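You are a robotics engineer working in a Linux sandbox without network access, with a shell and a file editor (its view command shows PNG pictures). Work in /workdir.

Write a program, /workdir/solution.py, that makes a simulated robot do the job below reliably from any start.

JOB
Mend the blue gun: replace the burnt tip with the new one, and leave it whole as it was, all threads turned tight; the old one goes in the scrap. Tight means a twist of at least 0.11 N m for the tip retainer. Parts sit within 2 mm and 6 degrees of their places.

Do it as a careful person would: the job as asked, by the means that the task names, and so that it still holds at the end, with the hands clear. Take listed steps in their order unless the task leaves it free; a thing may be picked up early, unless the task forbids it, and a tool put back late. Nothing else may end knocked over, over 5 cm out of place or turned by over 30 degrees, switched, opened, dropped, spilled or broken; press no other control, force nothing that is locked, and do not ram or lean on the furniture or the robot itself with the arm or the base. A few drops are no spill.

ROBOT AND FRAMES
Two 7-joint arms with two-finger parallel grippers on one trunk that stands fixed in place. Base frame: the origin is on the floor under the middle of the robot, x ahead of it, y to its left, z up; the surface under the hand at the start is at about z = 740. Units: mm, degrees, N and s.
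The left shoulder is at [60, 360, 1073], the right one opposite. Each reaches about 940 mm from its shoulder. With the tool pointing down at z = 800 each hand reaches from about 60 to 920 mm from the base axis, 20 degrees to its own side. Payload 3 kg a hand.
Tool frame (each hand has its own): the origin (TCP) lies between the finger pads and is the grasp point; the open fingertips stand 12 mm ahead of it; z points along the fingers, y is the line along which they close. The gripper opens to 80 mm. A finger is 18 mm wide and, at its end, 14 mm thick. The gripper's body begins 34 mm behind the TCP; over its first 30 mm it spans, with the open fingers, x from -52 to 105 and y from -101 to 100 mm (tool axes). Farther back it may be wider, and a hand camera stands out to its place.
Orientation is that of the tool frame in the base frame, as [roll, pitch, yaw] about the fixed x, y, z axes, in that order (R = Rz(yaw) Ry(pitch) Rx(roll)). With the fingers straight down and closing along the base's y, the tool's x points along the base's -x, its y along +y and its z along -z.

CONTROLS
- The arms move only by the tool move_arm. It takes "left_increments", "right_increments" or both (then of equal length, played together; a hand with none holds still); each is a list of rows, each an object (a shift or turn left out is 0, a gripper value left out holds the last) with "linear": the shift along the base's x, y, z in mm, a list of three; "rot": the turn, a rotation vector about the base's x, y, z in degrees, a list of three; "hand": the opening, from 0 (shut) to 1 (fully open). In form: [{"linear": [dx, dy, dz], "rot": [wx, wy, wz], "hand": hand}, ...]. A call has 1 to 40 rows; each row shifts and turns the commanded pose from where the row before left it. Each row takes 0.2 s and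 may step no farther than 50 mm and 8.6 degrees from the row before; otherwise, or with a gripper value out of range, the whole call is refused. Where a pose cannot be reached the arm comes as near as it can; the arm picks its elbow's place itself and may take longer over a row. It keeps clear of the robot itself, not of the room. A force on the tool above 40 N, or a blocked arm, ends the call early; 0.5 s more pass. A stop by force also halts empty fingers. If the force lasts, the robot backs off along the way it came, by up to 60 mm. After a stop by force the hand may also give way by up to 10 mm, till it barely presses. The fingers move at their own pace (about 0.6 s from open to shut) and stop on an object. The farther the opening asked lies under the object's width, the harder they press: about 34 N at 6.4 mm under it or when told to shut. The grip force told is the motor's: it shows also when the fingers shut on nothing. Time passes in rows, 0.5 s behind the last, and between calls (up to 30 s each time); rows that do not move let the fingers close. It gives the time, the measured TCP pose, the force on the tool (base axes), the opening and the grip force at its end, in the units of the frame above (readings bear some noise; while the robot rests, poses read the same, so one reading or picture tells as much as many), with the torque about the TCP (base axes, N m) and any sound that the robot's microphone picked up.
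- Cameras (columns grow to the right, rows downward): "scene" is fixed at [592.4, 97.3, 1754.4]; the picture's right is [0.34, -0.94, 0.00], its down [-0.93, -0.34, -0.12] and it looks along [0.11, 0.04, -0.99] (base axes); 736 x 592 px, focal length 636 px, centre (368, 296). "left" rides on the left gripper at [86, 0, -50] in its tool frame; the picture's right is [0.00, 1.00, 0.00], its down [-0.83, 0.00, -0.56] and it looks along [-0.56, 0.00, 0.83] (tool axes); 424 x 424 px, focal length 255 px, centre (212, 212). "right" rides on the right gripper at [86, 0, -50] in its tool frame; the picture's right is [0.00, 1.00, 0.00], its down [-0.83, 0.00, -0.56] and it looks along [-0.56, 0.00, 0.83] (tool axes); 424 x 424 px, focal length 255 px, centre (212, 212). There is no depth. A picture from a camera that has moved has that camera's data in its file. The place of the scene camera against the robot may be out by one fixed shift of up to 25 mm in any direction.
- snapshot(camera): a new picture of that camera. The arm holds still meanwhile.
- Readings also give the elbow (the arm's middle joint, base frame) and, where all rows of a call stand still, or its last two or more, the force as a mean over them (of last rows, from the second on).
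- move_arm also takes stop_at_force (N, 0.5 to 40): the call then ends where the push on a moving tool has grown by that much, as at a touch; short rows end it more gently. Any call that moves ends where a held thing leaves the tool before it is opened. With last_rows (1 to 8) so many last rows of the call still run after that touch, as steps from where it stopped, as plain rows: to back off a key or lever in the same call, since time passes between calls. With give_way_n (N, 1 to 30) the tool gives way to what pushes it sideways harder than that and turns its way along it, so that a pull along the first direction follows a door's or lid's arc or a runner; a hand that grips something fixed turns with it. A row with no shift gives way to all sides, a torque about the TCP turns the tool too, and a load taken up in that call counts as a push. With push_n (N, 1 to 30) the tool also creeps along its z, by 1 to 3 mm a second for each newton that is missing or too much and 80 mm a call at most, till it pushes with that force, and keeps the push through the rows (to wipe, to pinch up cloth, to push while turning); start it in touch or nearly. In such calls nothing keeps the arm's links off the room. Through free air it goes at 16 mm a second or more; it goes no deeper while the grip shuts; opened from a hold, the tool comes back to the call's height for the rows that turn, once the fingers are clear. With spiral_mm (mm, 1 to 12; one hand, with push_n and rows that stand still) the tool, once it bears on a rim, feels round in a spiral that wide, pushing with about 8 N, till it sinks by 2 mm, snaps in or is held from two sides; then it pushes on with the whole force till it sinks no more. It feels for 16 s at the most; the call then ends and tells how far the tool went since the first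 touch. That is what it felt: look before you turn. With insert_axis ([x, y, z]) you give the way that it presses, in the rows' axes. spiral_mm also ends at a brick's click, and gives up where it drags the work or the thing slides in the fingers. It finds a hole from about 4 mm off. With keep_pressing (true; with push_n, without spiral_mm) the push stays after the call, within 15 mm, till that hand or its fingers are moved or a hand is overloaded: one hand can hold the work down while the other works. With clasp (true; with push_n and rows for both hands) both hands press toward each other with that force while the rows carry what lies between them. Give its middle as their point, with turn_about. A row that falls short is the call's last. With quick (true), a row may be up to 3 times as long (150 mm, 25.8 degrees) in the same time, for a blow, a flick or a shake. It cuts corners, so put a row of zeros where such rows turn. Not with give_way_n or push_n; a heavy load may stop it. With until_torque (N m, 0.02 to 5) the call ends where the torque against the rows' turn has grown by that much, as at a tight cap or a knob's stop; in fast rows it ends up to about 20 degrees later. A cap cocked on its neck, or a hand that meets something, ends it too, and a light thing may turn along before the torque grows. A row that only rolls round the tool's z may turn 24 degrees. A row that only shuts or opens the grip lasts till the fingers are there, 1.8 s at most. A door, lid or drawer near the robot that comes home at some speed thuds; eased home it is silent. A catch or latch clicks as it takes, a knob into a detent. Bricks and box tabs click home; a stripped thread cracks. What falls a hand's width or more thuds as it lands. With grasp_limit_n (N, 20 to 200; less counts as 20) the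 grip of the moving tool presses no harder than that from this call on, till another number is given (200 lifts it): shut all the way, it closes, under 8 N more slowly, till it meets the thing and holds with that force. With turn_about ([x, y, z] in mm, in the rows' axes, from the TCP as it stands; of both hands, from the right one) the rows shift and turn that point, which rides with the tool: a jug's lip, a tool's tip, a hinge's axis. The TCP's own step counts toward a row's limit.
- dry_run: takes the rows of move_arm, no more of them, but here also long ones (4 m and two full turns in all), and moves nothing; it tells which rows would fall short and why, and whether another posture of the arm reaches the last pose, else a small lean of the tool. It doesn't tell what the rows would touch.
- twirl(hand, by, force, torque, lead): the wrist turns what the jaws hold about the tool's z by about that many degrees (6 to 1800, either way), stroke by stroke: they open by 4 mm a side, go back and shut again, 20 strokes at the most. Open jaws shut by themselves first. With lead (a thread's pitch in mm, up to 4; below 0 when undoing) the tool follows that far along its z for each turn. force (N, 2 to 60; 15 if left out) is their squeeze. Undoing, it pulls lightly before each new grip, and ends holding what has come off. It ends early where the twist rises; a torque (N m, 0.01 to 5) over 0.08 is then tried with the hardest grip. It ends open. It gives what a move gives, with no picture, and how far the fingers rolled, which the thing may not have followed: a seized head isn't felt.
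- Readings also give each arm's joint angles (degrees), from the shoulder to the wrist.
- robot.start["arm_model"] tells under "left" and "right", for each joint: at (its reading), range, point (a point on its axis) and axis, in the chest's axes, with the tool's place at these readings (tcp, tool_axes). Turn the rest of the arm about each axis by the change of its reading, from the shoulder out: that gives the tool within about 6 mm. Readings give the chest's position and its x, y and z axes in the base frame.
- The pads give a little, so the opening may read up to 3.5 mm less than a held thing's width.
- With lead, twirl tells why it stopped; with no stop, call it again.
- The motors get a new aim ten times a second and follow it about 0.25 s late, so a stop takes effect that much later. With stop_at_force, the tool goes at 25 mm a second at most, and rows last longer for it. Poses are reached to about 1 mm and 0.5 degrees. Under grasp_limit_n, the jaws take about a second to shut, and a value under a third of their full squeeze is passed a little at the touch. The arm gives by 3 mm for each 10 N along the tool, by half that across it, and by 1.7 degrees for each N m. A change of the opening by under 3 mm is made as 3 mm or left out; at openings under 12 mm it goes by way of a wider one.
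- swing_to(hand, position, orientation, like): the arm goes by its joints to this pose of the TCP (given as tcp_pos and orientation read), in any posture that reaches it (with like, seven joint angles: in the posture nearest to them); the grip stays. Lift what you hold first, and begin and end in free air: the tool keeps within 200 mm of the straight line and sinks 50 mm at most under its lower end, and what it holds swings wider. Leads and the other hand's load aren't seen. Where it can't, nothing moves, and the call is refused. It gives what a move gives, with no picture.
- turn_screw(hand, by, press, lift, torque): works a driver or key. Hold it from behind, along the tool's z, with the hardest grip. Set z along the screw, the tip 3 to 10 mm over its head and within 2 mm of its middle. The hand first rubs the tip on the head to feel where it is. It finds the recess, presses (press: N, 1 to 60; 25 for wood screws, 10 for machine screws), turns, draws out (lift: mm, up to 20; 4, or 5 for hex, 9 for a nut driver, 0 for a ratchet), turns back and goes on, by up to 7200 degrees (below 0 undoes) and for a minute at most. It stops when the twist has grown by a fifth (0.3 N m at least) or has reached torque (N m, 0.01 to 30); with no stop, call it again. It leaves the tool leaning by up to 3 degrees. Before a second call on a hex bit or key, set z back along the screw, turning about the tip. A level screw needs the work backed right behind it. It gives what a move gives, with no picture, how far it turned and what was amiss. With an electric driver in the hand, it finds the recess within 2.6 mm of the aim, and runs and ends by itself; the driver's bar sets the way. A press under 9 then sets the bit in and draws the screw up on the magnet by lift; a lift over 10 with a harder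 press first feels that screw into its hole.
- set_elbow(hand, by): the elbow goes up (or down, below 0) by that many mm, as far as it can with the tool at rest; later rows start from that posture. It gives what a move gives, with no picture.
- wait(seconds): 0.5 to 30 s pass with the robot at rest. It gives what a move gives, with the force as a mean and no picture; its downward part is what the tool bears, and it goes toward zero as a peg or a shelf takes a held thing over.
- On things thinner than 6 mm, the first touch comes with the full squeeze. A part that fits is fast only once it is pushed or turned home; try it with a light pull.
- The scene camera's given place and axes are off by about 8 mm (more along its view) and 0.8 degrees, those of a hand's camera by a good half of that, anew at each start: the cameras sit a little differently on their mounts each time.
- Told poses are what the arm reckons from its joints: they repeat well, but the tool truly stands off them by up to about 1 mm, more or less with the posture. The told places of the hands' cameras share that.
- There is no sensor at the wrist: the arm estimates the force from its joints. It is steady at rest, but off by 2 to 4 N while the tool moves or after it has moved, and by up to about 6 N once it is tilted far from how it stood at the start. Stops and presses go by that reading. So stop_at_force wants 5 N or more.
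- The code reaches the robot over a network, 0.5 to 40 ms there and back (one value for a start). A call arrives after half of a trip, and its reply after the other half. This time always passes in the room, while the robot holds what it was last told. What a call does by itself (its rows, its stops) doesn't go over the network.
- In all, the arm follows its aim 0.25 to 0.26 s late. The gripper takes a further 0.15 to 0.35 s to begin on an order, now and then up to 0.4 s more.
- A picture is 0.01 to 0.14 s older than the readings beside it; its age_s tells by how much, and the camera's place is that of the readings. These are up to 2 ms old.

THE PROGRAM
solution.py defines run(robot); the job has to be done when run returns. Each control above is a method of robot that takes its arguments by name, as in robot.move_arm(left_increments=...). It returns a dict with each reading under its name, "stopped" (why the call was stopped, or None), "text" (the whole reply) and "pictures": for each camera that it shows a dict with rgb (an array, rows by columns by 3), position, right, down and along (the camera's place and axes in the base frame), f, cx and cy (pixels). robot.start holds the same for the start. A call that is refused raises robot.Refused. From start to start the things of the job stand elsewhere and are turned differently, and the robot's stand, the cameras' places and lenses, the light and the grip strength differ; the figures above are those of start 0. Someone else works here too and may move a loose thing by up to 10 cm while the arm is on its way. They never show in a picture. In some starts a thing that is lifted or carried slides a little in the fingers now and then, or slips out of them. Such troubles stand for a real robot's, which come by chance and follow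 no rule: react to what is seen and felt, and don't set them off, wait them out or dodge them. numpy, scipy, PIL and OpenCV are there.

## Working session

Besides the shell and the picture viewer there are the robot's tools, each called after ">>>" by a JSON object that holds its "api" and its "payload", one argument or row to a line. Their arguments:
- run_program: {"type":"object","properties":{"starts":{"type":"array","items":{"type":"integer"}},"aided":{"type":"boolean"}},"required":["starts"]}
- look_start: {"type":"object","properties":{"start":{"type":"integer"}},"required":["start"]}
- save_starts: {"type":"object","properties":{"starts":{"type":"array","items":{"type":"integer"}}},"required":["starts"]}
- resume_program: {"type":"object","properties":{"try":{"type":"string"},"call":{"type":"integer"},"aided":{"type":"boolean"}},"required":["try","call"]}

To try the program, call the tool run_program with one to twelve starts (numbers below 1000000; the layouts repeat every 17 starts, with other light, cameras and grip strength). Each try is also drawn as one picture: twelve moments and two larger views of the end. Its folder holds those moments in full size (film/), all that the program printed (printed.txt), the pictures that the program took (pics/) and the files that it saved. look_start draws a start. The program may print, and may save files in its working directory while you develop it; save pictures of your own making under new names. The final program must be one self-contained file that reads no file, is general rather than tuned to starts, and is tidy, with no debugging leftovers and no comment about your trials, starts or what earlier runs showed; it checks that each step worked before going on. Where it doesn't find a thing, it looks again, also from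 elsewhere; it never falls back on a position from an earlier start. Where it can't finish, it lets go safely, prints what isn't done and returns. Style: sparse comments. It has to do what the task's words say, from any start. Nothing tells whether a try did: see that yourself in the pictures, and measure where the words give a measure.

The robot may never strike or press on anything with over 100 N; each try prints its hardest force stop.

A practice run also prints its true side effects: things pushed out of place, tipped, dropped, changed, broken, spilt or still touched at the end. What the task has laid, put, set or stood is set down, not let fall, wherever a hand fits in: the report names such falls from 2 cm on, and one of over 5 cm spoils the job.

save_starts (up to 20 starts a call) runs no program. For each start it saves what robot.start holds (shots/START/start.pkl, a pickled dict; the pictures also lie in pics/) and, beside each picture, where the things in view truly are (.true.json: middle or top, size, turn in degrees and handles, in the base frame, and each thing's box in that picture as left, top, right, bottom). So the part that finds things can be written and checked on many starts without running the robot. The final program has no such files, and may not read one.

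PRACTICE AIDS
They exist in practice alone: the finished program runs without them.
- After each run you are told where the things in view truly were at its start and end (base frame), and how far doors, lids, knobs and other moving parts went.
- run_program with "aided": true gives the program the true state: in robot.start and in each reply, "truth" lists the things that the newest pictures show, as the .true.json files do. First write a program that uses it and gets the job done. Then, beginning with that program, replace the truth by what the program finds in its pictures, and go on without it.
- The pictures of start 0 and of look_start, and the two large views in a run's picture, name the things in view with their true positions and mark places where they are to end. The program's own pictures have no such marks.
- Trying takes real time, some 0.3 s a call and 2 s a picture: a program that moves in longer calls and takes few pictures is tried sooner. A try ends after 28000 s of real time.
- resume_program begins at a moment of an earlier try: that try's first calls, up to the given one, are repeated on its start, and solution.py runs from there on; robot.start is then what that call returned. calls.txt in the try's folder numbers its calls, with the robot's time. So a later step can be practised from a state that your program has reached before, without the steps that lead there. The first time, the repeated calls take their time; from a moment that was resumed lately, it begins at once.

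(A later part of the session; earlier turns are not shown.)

```bash
cd /workdir && ls && cat mk.sh show.sh && wc -l src/*.py && cat src/a_vision.py
```

```text
__pycache__
ba.py
base.py
e1.py
e2.py
e3.py
e4.py
e5.py
e6.py
e7.py
final.py
lg.py
m.png
mk.sh
mont.py
ov.py
pics
runs
shots
show.sh
solution.py
src
src_v1
start0
survey.py
t1.py
t2.py
t3.py
t4.py
t5.py
t6.py
t_cal.py
t_cal2.py
tplan.py
tplan2.py
tv.py
tv2.py
tv3.py
tv4.py
tv5.py
tv6.py
x1.py
#!/bin/bash
cd /workdir
cat src/a_vision.py src/b_hand.py src/c_job.py > final.py
if [ "$1" = "final" ]; then cp final.py solution.py; else cat final.py src/z_dbg.py $1 > solution.py; fi
python3 -m py_compile solution.py && python3 -m pyflakes final.py 2>/dev/null; wc -l solution.py
#!/bin/bash
# compact log: drops single-row settle moves
grep -v -E ' move_ n1  p' runs/$1/printed.txt | sed 's/move_ //; s/  */ /g; s/np.float64//g; s/array//g; s/the force on the tool changed.*/F/' | cut -c1-${2:-230}
  359 src/a_vision.py
  233 src/b_hand.py
  589 src/c_job.py
   68 src/z_dbg.py
 1249 total
"""Replace the burnt tip of the blue welding gun."""
import itertools

import cv2
import numpy as np
from scipy.ndimage import binary_fill_holes, map_coordinates
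from scipy.optimize import least_squares
from scipy.spatial.transform import Rotation

TABLE = 740.0
UP = np.array([0.0, 0.0, 1.0])
DOWN = np.diag([-1.0, 1.0, -1.0])

# Outlines as (height above the foot, radius).
NOZZLE = [(0, 16), (58, 16), (76, 11.5)]
RETAINER = [(0, 10.3), (18.5, 10.3)]
TIP = [(0, 3.8), (7, 3.8), (7, 6.5), (10, 6.5), (10, 4.9), (37, 4.9), (43, 3.3)]
HANDLE = [(64, 16), (200, 16)]
TRAY = np.array([94.0, 74.0, 28.0])
PIXEL_ERROR = 0.4
PAD_SHIFT = np.array([0, 0, -1.6])


def unit(v):
    return np.asarray(v, float) / np.linalg.norm(v)


def turn(vector):
    return Rotation.from_rotvec(vector, degrees=True).as_matrix()


def heading(angle):
    return np.array([np.cos(np.radians(angle)), np.sin(np.radians(angle)), 0.0])


def bearing(v):
    return np.degrees(np.arctan2(v[1], v[0]))


def at(p, z):
    return np.array([p[0], p[1], z], float)


def flat(v):
    return float(np.hypot(v[0], v[1]))


def ramp(x, low, high):
    return np.clip((x - low) / (high - low), 0, 1)


def blur(image, sigma):
    return cv2.GaussianBlur(image.astype(np.float32), (0, 0), sigma)


def disc(radius):
    return cv2.getStructuringElement(cv2.MORPH_ELLIPSE, (2 * radius + 1,) * 2)


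def filled(image):
    solid = (image > 0.5).astype(np.uint8)
    solid[-1:] = cv2.morphologyEx(solid[-1:], cv2.MORPH_CLOSE, np.ones((1, 81)))
    return np.maximum(image, cv2.erode(binary_fill_holes(solid).astype(np.float32), disc(1)))


def sample(image, uv):
    return map_coordinates(image, [uv[..., 1] - 0.5, uv[..., 0] - 0.5], order=1, mode="nearest")


def corners(xs, ys, zs):
    return np.array(list(itertools.product(xs, ys, zs)), float)


def lathe(outline, foot, axis=UP):
    """The convex pieces of a turned part."""
    side = unit(np.cross(axis, UP if abs(axis[2]) < 0.7 else [1, 0, 0]))
    a = np.linspace(0, 2 * np.pi, 24, endpoint=False)[:, None]
    ring = np.cos(a) * side + np.sin(a) * np.cross(axis, side)
    return [np.vstack([foot + axis * z + ring * r for z, r in pair])
            for pair in zip(outline, outline[1:]) if pair[0][0] != pair[1][0]]


def tray_shape(x):
    box = corners((-0.5, 0.5), (-0.5, 0.5), (0, 1)) * TRAY
    return [box @ turn(UP * x[2]).T + at(x, TABLE)]


def finger_shapes(opening):
    """Tips and shanks of both fingers, in tool axes."""
    h = opening / 2
    tip = corners((-9, 9), (h, h + 14.5), (-3.5, 12))
    shank = np.vstack([corners((-9, 9), (h + 8, h + 16), [-3]), corners((-11, 11), (h + 18, h + 34), [-22]),
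                       corners((-11, 11), (h + 12, h + 40), [-34])])
    return [piece * [1, s, 1] for piece in (tip, shank) for s in (1, -1)]


def pad_edges(opening):
    """Points on the edges of the black pads, each with a neighbour further along the edge."""
    h = opening / 2 - 0.2
    even = np.linspace(0.2, 0.82, 7)
    edges = [((8.5, h, 12), (8.5, h + 9.4, 12), even),
             ((8.5, h + 9.4, 12), (8.5, h + 9.6, -2.95), even),
             ((8.5, h + 9.6, -2.95), (8.5, h, -2.95), even),
             ((8.5, h + 8.65, -2.95), (-8.5, h + 8.3, -3.3), even),
             ((-8.5, h + 8.3, -3.3), (-8.5, h, -3.3), even),
             ((-8.5, h, -3.3), (-8.5, h, 12), np.array([0.08, 0.16, 0.24, 0.8, 0.88]))]
    points, ahead = [], []
    for s, (a, b, t) in itertools.product((1, -1), edges):
        a, b = np.multiply(a, [1, s, 1]), np.multiply(b, [1, s, 1])
        points.append(a + t[:, None] * (b - a) + PAD_SHIFT)
        ahead.append(points[-1] + 0.1 * s * (b - a))
    return np.vstack(points), np.vstack(ahead)


def calibrate(shots, eye, axes):
    """Where a hand's camera really sits, from its own pads. shots: (picture, opening)."""
    lens = shots[0][0]
    greys = [blur(picture["rgb"].mean(2), 0.8) for picture, _ in shots]
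    edges = [pad_edges(opening) for _, opening in shots]

    def mount(x):
        return eye + axes @ x[:3], axes @ turn(x[3:])

    def project(points, origin, frame):
        q = (points - origin) @ frame
        return q[..., :2] / q[..., 2:] * lens["f"] + (lens["cx"], lens["cy"])

    def outline(x, edge):
        uv, ahead = (project(points, *mount(x)) for points in edge)
        t = ahead - uv
        return uv, np.c_[t[:, 1], -t[:, 0]] / np.linalg.norm(t, axis=1)[:, None]

    span = np.arange(-14, 14.1, 0.7)
    shifts = corners(span, span, np.arange(-21, 21.1, 1.4))
    score = 0
    for grey, edge in zip(greys, edges):
        normal = outline(np.zeros(6), edge)[1][::3]
        uv = project(edge[0][::3], (eye + shifts @ axes.T)[:, None], axes)
        level = np.log(grey + 10)
        score += np.clip(sample(level, uv + 2 * normal) - sample(level, uv - 2 * normal), -0.3, 0.6).mean(1)
    x = np.r_[shifts[score.argmax()], 0, 0, 0]
    for width in (4, 2.5, 2):
        d = np.arange(-width, width + 0.01, 0.1)
        found = []
        for grey, edge in zip(greys, edges):
            uv, normal = outline(x, edge)
            line, step = uv[:, None] + d[:, None] * normal[:, None], 0.7 * normal[:, None]
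            rise = sample(grey, line + step) - sample(grey, line - step)
            k = rise.argmax(1)
            good = (rise.max(1) > 4) & (k > 0) & (k < len(d) - 1)
            found.append((edge, uv + d[k, None] * normal, normal * good[:, None]))

        def misfit(x):
            off = [((outline(x, edge)[0] - uv) * normal).sum(1) for edge, uv, normal in found]
            return np.r_[np.concatenate(off) / np.sqrt(len(found)), x[3:] / 0.45]

        x = least_squares(misfit, x, loss="soft_l1", f_scale=0.4).x
    return mount(x)


class View:
    """One picture, with its camera's place and maps of the colours that matter."""

    def __init__(self, picture, eye, axes, hidden=()):
        self.eye, self.axes, self.f = eye, axes, picture["f"]
        self.centre = np.array([picture["cx"], picture["cy"]], float)
        rgb = blur(picture["rgb"], 0.6) + 1
        self.size = np.array(rgb.shape[1::-1])
        lit = rgb[rgb[..., 1] > np.percentile(rgb[..., 1], 30)]
        rgb /= np.median(lit / lit[:, 1:2], axis=0) * np.median(lit[:, 1])
        r, g, b = rgb.transpose(2, 0, 1)
        self.grey = rgb.mean(2)
        self.tint = (rgb.max(2) - rgb.min(2)) / (rgb.max(2) + 0.06)
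        chroma = r - b
        strength = chroma / (r + 0.04)
        hue = (g - b) / np.maximum(chroma, 0.02)

        def tinted(low, high, least):
            own = chroma * ramp(hue, low - 0.08, low) * ramp(hue, high + 0.08, high)
            sure = cv2.dilate(ramp(strength, least, least + 0.12) * (own > 0.5 * chroma), disc(2))
            image = sure * ramp(own / np.maximum(cv2.dilate(own, disc(2)), 0.1), 0.2, 0.8)
            shining = np.isin(glares, glares[cv2.dilate(image, disc(2)) > 0.7]) & small_glare
            return filled(cv2.morphologyEx(np.maximum(image, shining), cv2.MORPH_CLOSE, disc(2)))

        _, glares, stats, _ = cv2.connectedComponentsWithStats((picture["rgb"][..., 0] > 240).astype(np.uint8))
        small_glare = (stats[:, 4] < 3000)[glares]
        copper = tinted(0.2, 0.42, 0.3)
        around = cv2.morphologyEx(self.grey, cv2.MORPH_CLOSE, disc(17))
        self.colour = {"copper": copper,
                       "brass": tinted(0.52, 1.0, 0.26),
                       "yellow": tinted(0.62, 1.0, 0.42),
                       "burnt": np.maximum(copper, ramp(self.grey / around, 0.8, 0.4) * ramp(chroma, 0.3, 0.2)),
                       "blue": ramp((b - r) / (b + 0.04), 0.2, 0.4)}
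        self.open = ~self.covered(hidden, 3)

    def project(self, points):
        q = (np.asarray(points) - self.eye) @ self.axes
        return q[..., :2] / np.maximum(q[..., 2:], 5) * self.f + self.centre

    def on_level(self, uv, z):
        ray = np.concatenate([(uv - self.centre) / self.f, np.ones_like(uv[..., :1])], -1) @ self.axes.T
        return self.eye + ray * (z - self.eye[2]) / np.minimum(ray[..., 2:], -1e-3)

    def shows(self, points):
        uv = self.project(points)
        inside = ((uv > 4) & (uv < self.size - 4)).all(-1)
        u, v = np.moveaxis(np.clip(uv, 0, self.size - 1).astype(int), -1, 0)
        return inside & self.open[v, u]

    def draw(self, pieces, box):
        width, height = box[2] - box[0], box[3] - box[1]
        canvas = np.zeros((4 * height, 4 * width), np.uint8)
        for piece in pieces:
            uv = (self.project(piece) - box[:2]) * 4 - 0.5
            cv2.fillConvexPoly(canvas, cv2.convexHull(np.round(uv * 16).astype(np.int32)), 255, shift=4)
        return cv2.resize(canvas, (width, height), interpolation=cv2.INTER_AREA) / np.float32(255)

    def covered(self, pieces, margin):
        return cv2.dilate(self.draw(pieces, (0, 0, *self.size)), disc(margin)) > 0.05

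    def area(self, pixels, place):
        """The size in mm2 of so many pixels at that place."""
        return pixels * ((place - self.eye) @ self.axes[:, 2] / self.f) ** 2

    def bare(self):
        """The pixels that show bare bench: wide, smooth and grey."""
        level = blur(np.log(self.grey + 0.05), 1.0)
        slope = np.hypot(*np.gradient(level))
        rough = ((slope > 0.03) | (blur(self.tint, 1.0) > 0.24)).astype(np.uint8)
        rough = cv2.morphologyEx(rough, cv2.MORPH_CLOSE, disc(2))
        count, labels, stats, _ = cv2.connectedComponentsWithStats(1 - rough, connectivity=4)
        wide = [i for i in range(1, count) if stats[i, 4] > 7000 and np.median(self.grey[labels == i]) > 0.62]
        _, labels, stats, _ = cv2.connectedComponentsWithStats((~np.isin(labels, wide)).astype(np.uint8))
        return (labels == 0) | (stats[:, 4] < 70)[labels]

    def patches(self, colour, least=12):
        """The pixels of each patch of a colour."""
        mask = ((self.colour[colour] > 0.6) & self.open).astype(np.uint8)
        count, labels, stats, _ = cv2.connectedComponentsWithStats(cv2.morphologyEx(mask, cv2.MORPH_CLOSE, disc(1)))
        return [np.argwhere(labels == i)[:, ::-1] + 0.5 for i in range(1, count) if stats[i, 4] >= least]


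def fit(views, colour, shape, x, spread=99):
    """Moves shape(x) onto the colour in the views. Gives x and how well the outlines agree, 0 to 1."""
    x = start = np.array(x, float)
    prior = np.ones(len(x)) / np.square(spread)
    for sigma in (3.0, 1.0):
        crops, weights = [], []
        for view in views:
            uv = view.project(np.vstack(shape(x)))
            low = np.clip(uv.min(0) - 6 * sigma, 0, view.size).astype(int)
            high = np.clip(uv.max(0) + 6 * sigma, 0, view.size).astype(int)
            if (high - low).min() > 4:
                part, box = np.s_[low[1]:high[1], low[0]:high[0]], (*low, *high)
                crops.append((view, box, blur(view.colour[colour][part], sigma), view.open[part]))
                edges = np.square(np.gradient(blur(view.draw(shape(x), box), sigma))).sum()
                weights.append(np.full(view.open[part].sum(), 2 / (edges + 1) / PIXEL_ERROR ** 2))
        if not crops:
            return x, 0.0

        def drawn(x):
            pieces = shape(x)
            return np.concatenate([blur(view.draw(pieces, box), sigma)[keep] for view, box, _, keep in crops])

        seen = np.concatenate([image[keep] for _, _, image, keep in crops])
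        for _ in range(4):
            slope = np.array([drawn(x + d / 2) - drawn(x - d / 2) for d in np.eye(len(x))])
            pull = slope * np.concatenate(weights)
            step = np.linalg.solve(pull @ slope.T + np.diag(prior), pull @ (seen - drawn(x)) + prior * (start - x))
            x = x + np.clip(step, -8, 8)
            if abs(step).max() < 0.05:
                break
    model = drawn(x)
    return x, float(np.minimum(model, seen).sum() / (np.maximum(model, seen).sum() + 1e-6))


def over_bench(p):
    return 430 < p[0] < 940 and abs(p[1]) < 700


def patch_places(view, colour, z, areas):
    """Pixels, centre and long direction of each patch of a colour whose area (mm2) lies in the range."""
    for pixels in view.patches(colour):
        centre = view.on_level(pixels.mean(0), z)
        if over_bench(centre) and areas[0] < view.area(len(pixels), centre) < areas[1]:
            spread = np.cov(view.on_level(pixels, z)[:, :2].T)
            yield pixels, centre, bearing(np.linalg.eigh(spread)[1][:, 1])


def spot_gun(view, seat):
    """The nozzle's foot and the handle's bearing: a copper tube with a blue handle beside it."""
    for _, centre, _ in patch_places(view, "copper", seat + 38, (500, 3600)):
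        foot, score = fit([view], "copper", lambda x: lathe(NOZZLE, at(x, seat)), centre[:2])
        root = at(foot, TABLE + 29)
        blue = np.vstack([view.on_level(pixels, root[2]) - root for pixels in view.patches("blue")] + [UP * 999])
        blue = blue[np.linalg.norm(blue, axis=1) < 210]
        if score > 0.6 and len(blue) > 150:
            way, score = fit([view], "blue", lambda x: lathe(HANDLE, root, heading(x[0])), [bearing(blue.mean(0))])
            if score > 0.4:
                return at(foot, seat), way[0]
    return None


def spot_tray(view):
    """How well the yellow tray is seen, and its middle and turn."""
    best = (0.0, None)
    for pixels, centre, _ in patch_places(view, "yellow", TABLE + 14, (1500, 11000)):
        yellow = view.colour["yellow"] > 0.6
        near = np.argwhere(yellow)[:, ::-1] + 0.5
        near = near[np.linalg.norm(view.on_level(near, centre[2]) - centre, axis=1) < 62]
        whole = np.zeros(yellow.shape, np.float32)
        cv2.fillConvexPoly(whole, cv2.convexHull(np.vstack([pixels, near]).astype(np.int32)), 1)
        view.colour["tray"] = whole
        for angle in range(0, 180, 30):
            x, score = fit([view], "tray", tray_shape, [*centre[:2], angle])
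            score *= view.shows(tray_shape(x)[0]).mean() ** 0.25
            best = max(best, (score, x), key=lambda option: option[0])
    return best


def rest_fits(views, part, middle, angles):
    """The part fitted standing, and lying along each angle: (score, foot, axis), best first."""
    def lying(x):
        axis = heading(x[3]) * np.cos(np.radians(x[4])) + UP * np.sin(np.radians(x[4]))
        return x[:3] - axis * part.length / 2, axis

    free = 3 if len(views) > 1 else 0.01
    x, score = fit(views, part.colour, part.shape, at(middle, TABLE), (99, 99, free))
    options = [(score + 0.02, x, UP)]
    low = views[0].on_level(views[0].project(middle), TABLE + part.width / 2 + 0.5)
    for angle in angles:
        x, score = fit(views, part.colour, lambda x: part.shape(*lying(x)), [*low, angle, 0], (99, 99, free, 99, free))
        options.append((score, *lying(x)))
    return sorted(options, key=lambda option: -option[0])


def spot_part(view, part):
    """Every place where the part seems to be on the bench: (score, middle, long direction)."""
    side = 1.6 * part.radius * part.length
    inner = cv2.erode(view.open.astype(np.uint8), disc(3), borderValue=0)
    found = []
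    for pixels, centre, angle in patch_places(view, part.colour, TABLE + part.length / 2, (0.2 * side, 2.2 * side)):
        if sample(inner, pixels).all() and (part.colour != "burnt" or 0.03 < sample(view.colour["copper"], pixels).mean() < 0.6):
            score, foot, axis = rest_fits([view], part, centre, (angle, angle + 180))[0]
            if score > 0.6:
                found.append((score, foot + axis * part.length / 2, angle))
    return found


def clutter(views, centre, span, apart=()):
    """Bench points round the centre, and which of them no view shows as bare."""
    steps = np.arange(-span, span + 1, 4.0)
    points = corners(centre[0] + steps, centre[1] + steps, [TABLE])
    seen, bare = np.zeros((2, len(points)), bool)
    for view in views:
        shown, uv = view.shows(points), view.project(points)
        seen |= shown
        bare |= shown & (sample((view.bare() | view.covered(apart, 9)).astype(np.float32), uv) > 0.5)
    return points, seen & ~bare, seen
```

```bash
cd /workdir && cat src/b_hand.py && cat src/z_dbg.py
```

```text
class Trouble(Exception):
    """A step did not work out."""


class Lost(Trouble):
    """A thing is nowhere to be seen."""


class Part:
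    def __init__(self, name, outline, colour, width, grip, seat, place):
        self.name, self.outline, self.colour = name, outline, colour
        self.width = width  # the opening that holds it
        self.grip = grip  # from its foot up to where it is held
        self.seat = seat  # the height of its foot on the gun
        self.length = outline[-1][0]
        self.radius = max(r for _, r in outline)
        self.place = place  # "gun", "hand", "bench", "scrap" or None
        self.foot, self.axis = None, UP

    def shape(self, foot=None, axis=UP):
        return lathe(self.outline, self.foot, self.axis) if foot is None else lathe(self.outline, foot, axis)

    def middle(self):
        return self.foot + self.axis * self.length / 2

    def put(self, place, foot, axis=UP):
        self.place, self.foot, self.axis = place, foot, axis


class Pose:
    """A tool pose: fingers down, turned by yaw, then leant by a level rotation vector."""

    def __init__(self, p, yaw=0.0, lean=(0, 0, 0)):
        self.p, self.yaw, self.lean = np.array(p, float), float(yaw), np.array(lean, float)
        self.R = turn(self.lean) @ turn(UP * yaw) @ DOWN

    def to(self, p):
        return Pose(p, self.yaw, self.lean)

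    def moved(self, shift):
        return self.to(self.p + shift)

    def at_height(self, z):
        return self.to(at(self.p, z))

    def carry(self, points):
        return points @ self.R.T + self.p


def pitched(p, yaw, pitch):
    """A pose with the jaws level and the camera's side raised by pitch."""
    return Pose(p, yaw, pitch * heading(yaw + 90))


def hand_boxes(opening):
    """Boxes round the fingers, gripper, camera and flange, in tool axes."""
    h = opening / 2
    boxes = [((-22, -101, -64), (22, 101, -34)), ((-33, -101, -100), (33, 101, -64)),
             ((-52, -20, -100), (-30, 20, -55)), ((68, -18, -85), (110, 18, -38)),
             ((-47, -88, -150), (47, 88, -100)), ((-56, -56, -260), (56, 56, -150))]
    for x, y0, y1, z0, z1 in ((9, 0, 14.5, -4, 11), (10, 8, 24, -14, -4), (11, 12, 40, -34, -14)):
        boxes += [((-x, h + y0, z0), (x, h + y1, z1)), ((-x, -h - y1, z0), (x, -h - y0, z1))]
    return np.array(boxes, float)


def lowest(pose, opening):
    """How far the hand reaches below its TCP."""
    return -(hand_boxes(opening) * pose.R[2]).min(1).sum(1).min()


def clearance(pose, opening, points):
    """The gap between the hand and the points, up to 25 mm."""
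    q = (points - pose.p) @ pose.R
    q = q[(abs(q[:, 0] - 27) < 110) & (abs(q[:, 1]) < 127) & (q[:, 2] < 37)]
    gap = 25.0
    for low, high in hand_boxes(opening) if len(q) else ():
        outside = np.maximum(np.maximum(low - q, q - high), 0)
        gap = min(gap, np.sqrt(np.square(outside).sum(1).min()))
    return gap


class Hand:
    def __init__(self, robot, readings, side):
        self.robot, self.readings, self.side = robot, readings, side
        self.sign = 1 if side == "left" else -1
        model = readings["arm_model"][side]
        self.shoulder = np.add(readings["chest position"], model["point"][0])
        self.roll_range = model["range"][6]
        self.load = None
        self.base, self.axis = np.zeros(3), -UP  # the load's foot and axis, in tool axes
        self.resting = False
        self.aim = Pose(self.shoulder)
        self.aim = pose = self.pose
        picture = readings["pictures"][side]
        self.told = (pose.R.T @ (picture["position"] - pose.p),
                     pose.R.T @ np.array([picture["right"], picture["down"], picture["along"]]).T)
        self.shots, self.mount = [], self.told

    @property
    def opening(self):
        return min(self.readings[self.side + "_opening"], 80.0)

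    @property
    def pose(self):
        p = np.array(self.readings[self.side + "_tcp_pos"], float)
        R = Rotation.from_euler("xyz", self.readings[self.side + "_orientation"], degrees=True).as_matrix()
        axis = np.cross(-UP, R[:, 2])
        lean = axis / (np.linalg.norm(axis) + 1e-12) * np.degrees(np.arccos(np.clip(-R[2, 2], -1, 1)))
        yaw = bearing((turn(lean).T @ R @ DOWN)[:, 0])
        off = self.sign * (self.readings[self.side + "_joint angles"][6] - self.roll(Pose(p, yaw, lean)))
        if flat(lean) > 40:
            off = self.aim.yaw - yaw
        return Pose(p, yaw + 360 * round(off / 360), lean)

    @property
    def pitch(self):
        """The pitch of the hand at which its load stands upright."""
        return np.degrees(np.arctan2(self.axis[0], -self.axis[2]))

    def held(self, pose):
        return pose.carry(self.base), pose.R @ self.axis

    def hang(self, pose):
        """How far the hand and its load reach below the TCP."""
        load = np.vstack(self.load.shape(*self.held(pose)))[:, 2].min() if self.load else np.inf
        return max(lowest(pose, self.opening), pose.p[2] - load)

    def roll(self, pose):
        """About where the last joint stands at this pose."""
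        return self.sign * (pose.yaw - bearing(pose.p - 207 * pose.R[:, 2] - self.shoulder))

    def slack(self, pose):
        """How much of the arm's reach is left at this pose."""
        flange = pose.p - 207 * pose.R[:, 2] - self.shoulder
        along = flange @ pose.R[:, 2]
        return 719 - np.hypot(np.sqrt(flange @ flange - along ** 2) - 88, along)

    def reaches(self, pose, spare=12):
        return self.slack(pose) >= spare and self.roll_range[0] + 14 < self.roll(pose) < self.roll_range[1] - 14

    def within_reach(self, pose):
        while self.slack(pose) < 15:
            pose = pose.moved(5 * unit(at(self.shoulder - pose.p, 0)))
        return pose

    def call(self, control, **arguments):
        reply = getattr(self.robot, control)(**arguments)
        self.readings.update(reply)
        self.resting = False
        return reply

    def rows(self, rows, goal=None, **options):
        """Plays rows and keeps track of the commanded pose, which reads steadier than the measured one."""
        start, goal = self.aim, goal or self.aim
        for first in range(0, len(rows), 40):
            reply = self.call("move_arm", **{self.side + "_increments": rows[first:first + 40]}, **options)
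            if reply["stopped"]:
                break
        self.aim = goal
        now, way = self.pose, goal.p - start.p
        if reply["stopped"]:
            goal = goal.to(start.p + way * ((now.p - start.p) @ way) / (way @ way + 1e-9))
        off = now.p - goal.p
        goal = goal.moved(off if np.linalg.norm(off) > 2 else 0.3 * off)
        self.aim = goal if np.linalg.norm(now.R - goal.R) < 0.025 else now.to(goal.p)
        part = self.load
        if part and (self.opening < part.width - 3.5 or "left the" in (reply["stopped"] or "")):
            self.load = None
            part.put(None, at(now.p, TABLE))
            raise Trouble(f"the {part.name} slipped out of the fingers")
        return reply

    def path(self, start, goal, pace):
        sweep = np.hypot(goal.yaw - start.yaw, np.linalg.norm(goal.lean - start.lean))
        count = int(np.ceil(max(np.linalg.norm(goal.p - start.p) / pace, sweep / 7.5, 1)))
        ends = (start.p, goal.p), (start.yaw, goal.yaw), (start.lean, goal.lean)
        steps = [Pose(*(a + t * (b - a) for a, b in ends)) for t in np.linspace(0, 1, count + 1)]
        return [{"linear": (b.p - a.p).tolist(),
                 "rot": Rotation.from_matrix(b.R @ a.R.T).as_rotvec(degrees=True).round(4).tolist()}
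                for a, b in zip(steps, steps[1:])]

    def can_follow(self, *goals):
        rows = [row for a, b in zip((self.aim, *goals), goals) for row in self.path(a, b, 48)]
        return len(rows) <= 40 and "short" not in self.robot.dry_run(**{self.side + "_increments": rows})["text"]

    def go(self, goal, pace=40, opening=None):
        rows = self.path(self.aim, goal, pace)
        if opening is not None:
            rows[0]["hand"] = opening / 80
        stopped = self.rows(rows, goal)["stopped"]
        if stopped:
            raise Trouble(f"the {self.side} arm was stopped: {stopped}")

    def settle(self, goal, pace=25):
        for limit in (0.8, 1.0, 2.5):
            self.go(goal, pace)
            if np.linalg.norm(goal.p - self.pose.p) < limit:
                return
        raise Trouble(f"the {self.side} arm falls short")

    def feel(self, goal, force, pace):
        """Moves slowly; tells whether the tool met something on the way."""
        return bool(self.rows(self.path(self.aim, goal, pace), goal, stop_at_force=force)["stopped"])

    def twirl(self, **arguments):
        reply = self.call("twirl", hand=self.side, **arguments)
        self.aim = self.pose
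        return reply["fingers rolled"], reply["stopped"] or ""

    def open(self, opening):
        self.load = None
        self.rows([{"hand": opening / 80}, {}])

    def shut_on(self, part):
        """Grips a part where it is known to be; tells whether it was there."""
        self.rows([{"hand": 0.0}, {}, {}])
        if abs(self.opening - part.width) > 1.8:
            self.open(part.width + 20)
            return False
        pose, level = self.aim, np.array([1, 0, 1])
        self.load, self.base, self.axis = part, (part.foot - pose.p) @ pose.R * level, unit(part.axis @ pose.R * level)
        return True

    def look(self, picture=None):
        picture = picture or self.robot.snapshot(camera=self.side)["pictures"][self.side]
        if len(self.shots) < 4 and self.opening > 75:
            self.shots.append((picture, self.opening))
            self.mount = calibrate(self.shots, *self.told)
        pose = self.pose
        return View(picture, pose.carry(self.mount[0]), pose.R @ self.mount[1],
                    [pose.carry(piece) for piece in finger_shapes(self.opening)])


# ---------------- practice logging (not part of the final program)
import pickle as _pk, sys as _sys
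np.set_printoptions(precision=1, suppress=True, linewidth=220)
_LOG = [0]; _TRUTH = {}; _NOW = {}
_NAMES = {'nozzle': 'gas nozzle', 'retainer': 'tip retainer', 'burnt tip': 'burnt tip', 'new tip': 'new tip'}
def _who():
    f = _sys._getframe(2); names = []
    while f:
        n = f.f_code.co_name
        if n in Job.__dict__ and n not in ('run', 'persist', 'travel', 'use', 'look_from', 'take', 'mount'): names.append(n)
        f = f.f_back
    return '/'.join(names[1::-1])
_call = Hand.call; _N = [0]
def _dcall(self, control, **a):
    r = _call(self, control, **a); _N[0] += 1
    s = self.side
    rows = a.get(s + '_increments')
    opt = ' '.join(f'{k[:6]}={v}' for k, v in a.items() if 'increments' not in k and k != 'hand')
    extra = [l for l in r['text'].split('\n') if not l.startswith(('left_', 'right_', 'chest', 'clock', 'left joints', 'right joints', 'hardest press', 'stops so far'))]
    extra = ['STOP' if 'changed by as much' in e else e[:130] for e in extra]
    P = self.pose
    print(f"#{_N[0]} {r['clock']:.0f}s {s[0].upper()} {_who()} n{len(rows or [])} {opt} p{P.p} y{P.yaw:.0f} l{P.lean[:2]} f{np.array(r[s + '_wrist_force']).round()} w{r[s + '_opening']} J{r[s + '_joint angles'][6]:.0f}", *extra)
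    if 'left the' in (r['stopped'] or '') or (self.load and self.opening < self.load.width - 3.5): self.look()
    return r
Hand.call = _dcall
_cf = Hand.can_follow
def _dcf(self, *g):
    r = _cf(self, *g); _N[0] += 1; print('   dry', round(g[-1].yaw), r); return r
Hand.can_follow = _dcf
_look = Hand.look
def _dlook(self, picture=None):
    truth = None
    if picture is None:
        r = self.robot.snapshot(camera=self.side); picture = r['pictures'][self.side]; truth = r.get('truth'); _N[0] += 1
    v = _look(self, picture); P = self.pose
    e = dict(picture, rgb=cv2.imencode('.png', picture['rgb'])[1], p=P.p, R=P.R, w=self.opening, name=_who(), truth=truth, mount=self.mount, side=self.side, t=self.readings['clock'], load=self.load and self.load.name, base=self.base, axis=self.axis)
    with open('log.pkl', 'ab') as f: _pk.dump(e, f)
    line = f"   PIC {_LOG[0]} {_who()}"; _LOG[0] += 1; _NOW.clear()
    for t in truth or []:
        if t['name'] in ('gas nozzle', 'tip retainer', 'burnt tip', 'new tip', 'scrap', 'tip holder'):
            now = (tuple(int(c) for c in t.get('centre', t.get('top'))), t.get('tilt')); _NOW[t['name']] = now
            if _TRUTH.get(t['name']) != now: line += f" | {t['name']} {now[0]} tilt {now[1]} yaw {t['yaw']:.0f}"
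            _TRUTH[t['name']] = now
    print(line)
    return v
Hand.look = _dlook
def _err(part, middle):
    t = _TRUTH.get(_NAMES[part.name])
    return f"{part.name} at {middle} err {middle - t[0] if t else None} true tilt {t and t[1]}"
def _wrap(name, show):
    f = getattr(Job, name)
    def g(self, *a, **k):
        r = f(self, *a, **k)
        print('   >>', name, show(self, a, r))
        return r
    setattr(Job, name, g)
def _hold(j, a, r):
    h = a[0]; foot, axis = h.held(h.pose)
    return f"base {h.base} pitch {h.pitch:.0f} " + _err(h.load, foot + axis * h.load.length / 2)
_wrap('survey', lambda j, a, r: f"{j.gun} {j.handle:.0f} tray {j.tray} tip {j.new.foot} {j.worker.side}")
_wrap('measure_gun', lambda j, a, r: f"{np.round(j.gun, 2).tolist()} {j.rise:.2f}")
_wrap('locate', lambda j, a, r: f"axis {a[1].axis} " + _err(a[1], a[1].middle()))
_wrap('seen_on_gun', lambda j, a, r: f"{a[0].name} {r} {a[0].foot[2] - a[0].seat:.1f}")
_wrap('seen_in_tray', lambda j, a, r: r)
_wrap('check_hold', _hold)
_wrap('find', lambda j, a, r: _err(a[0], a[0].middle()))
```

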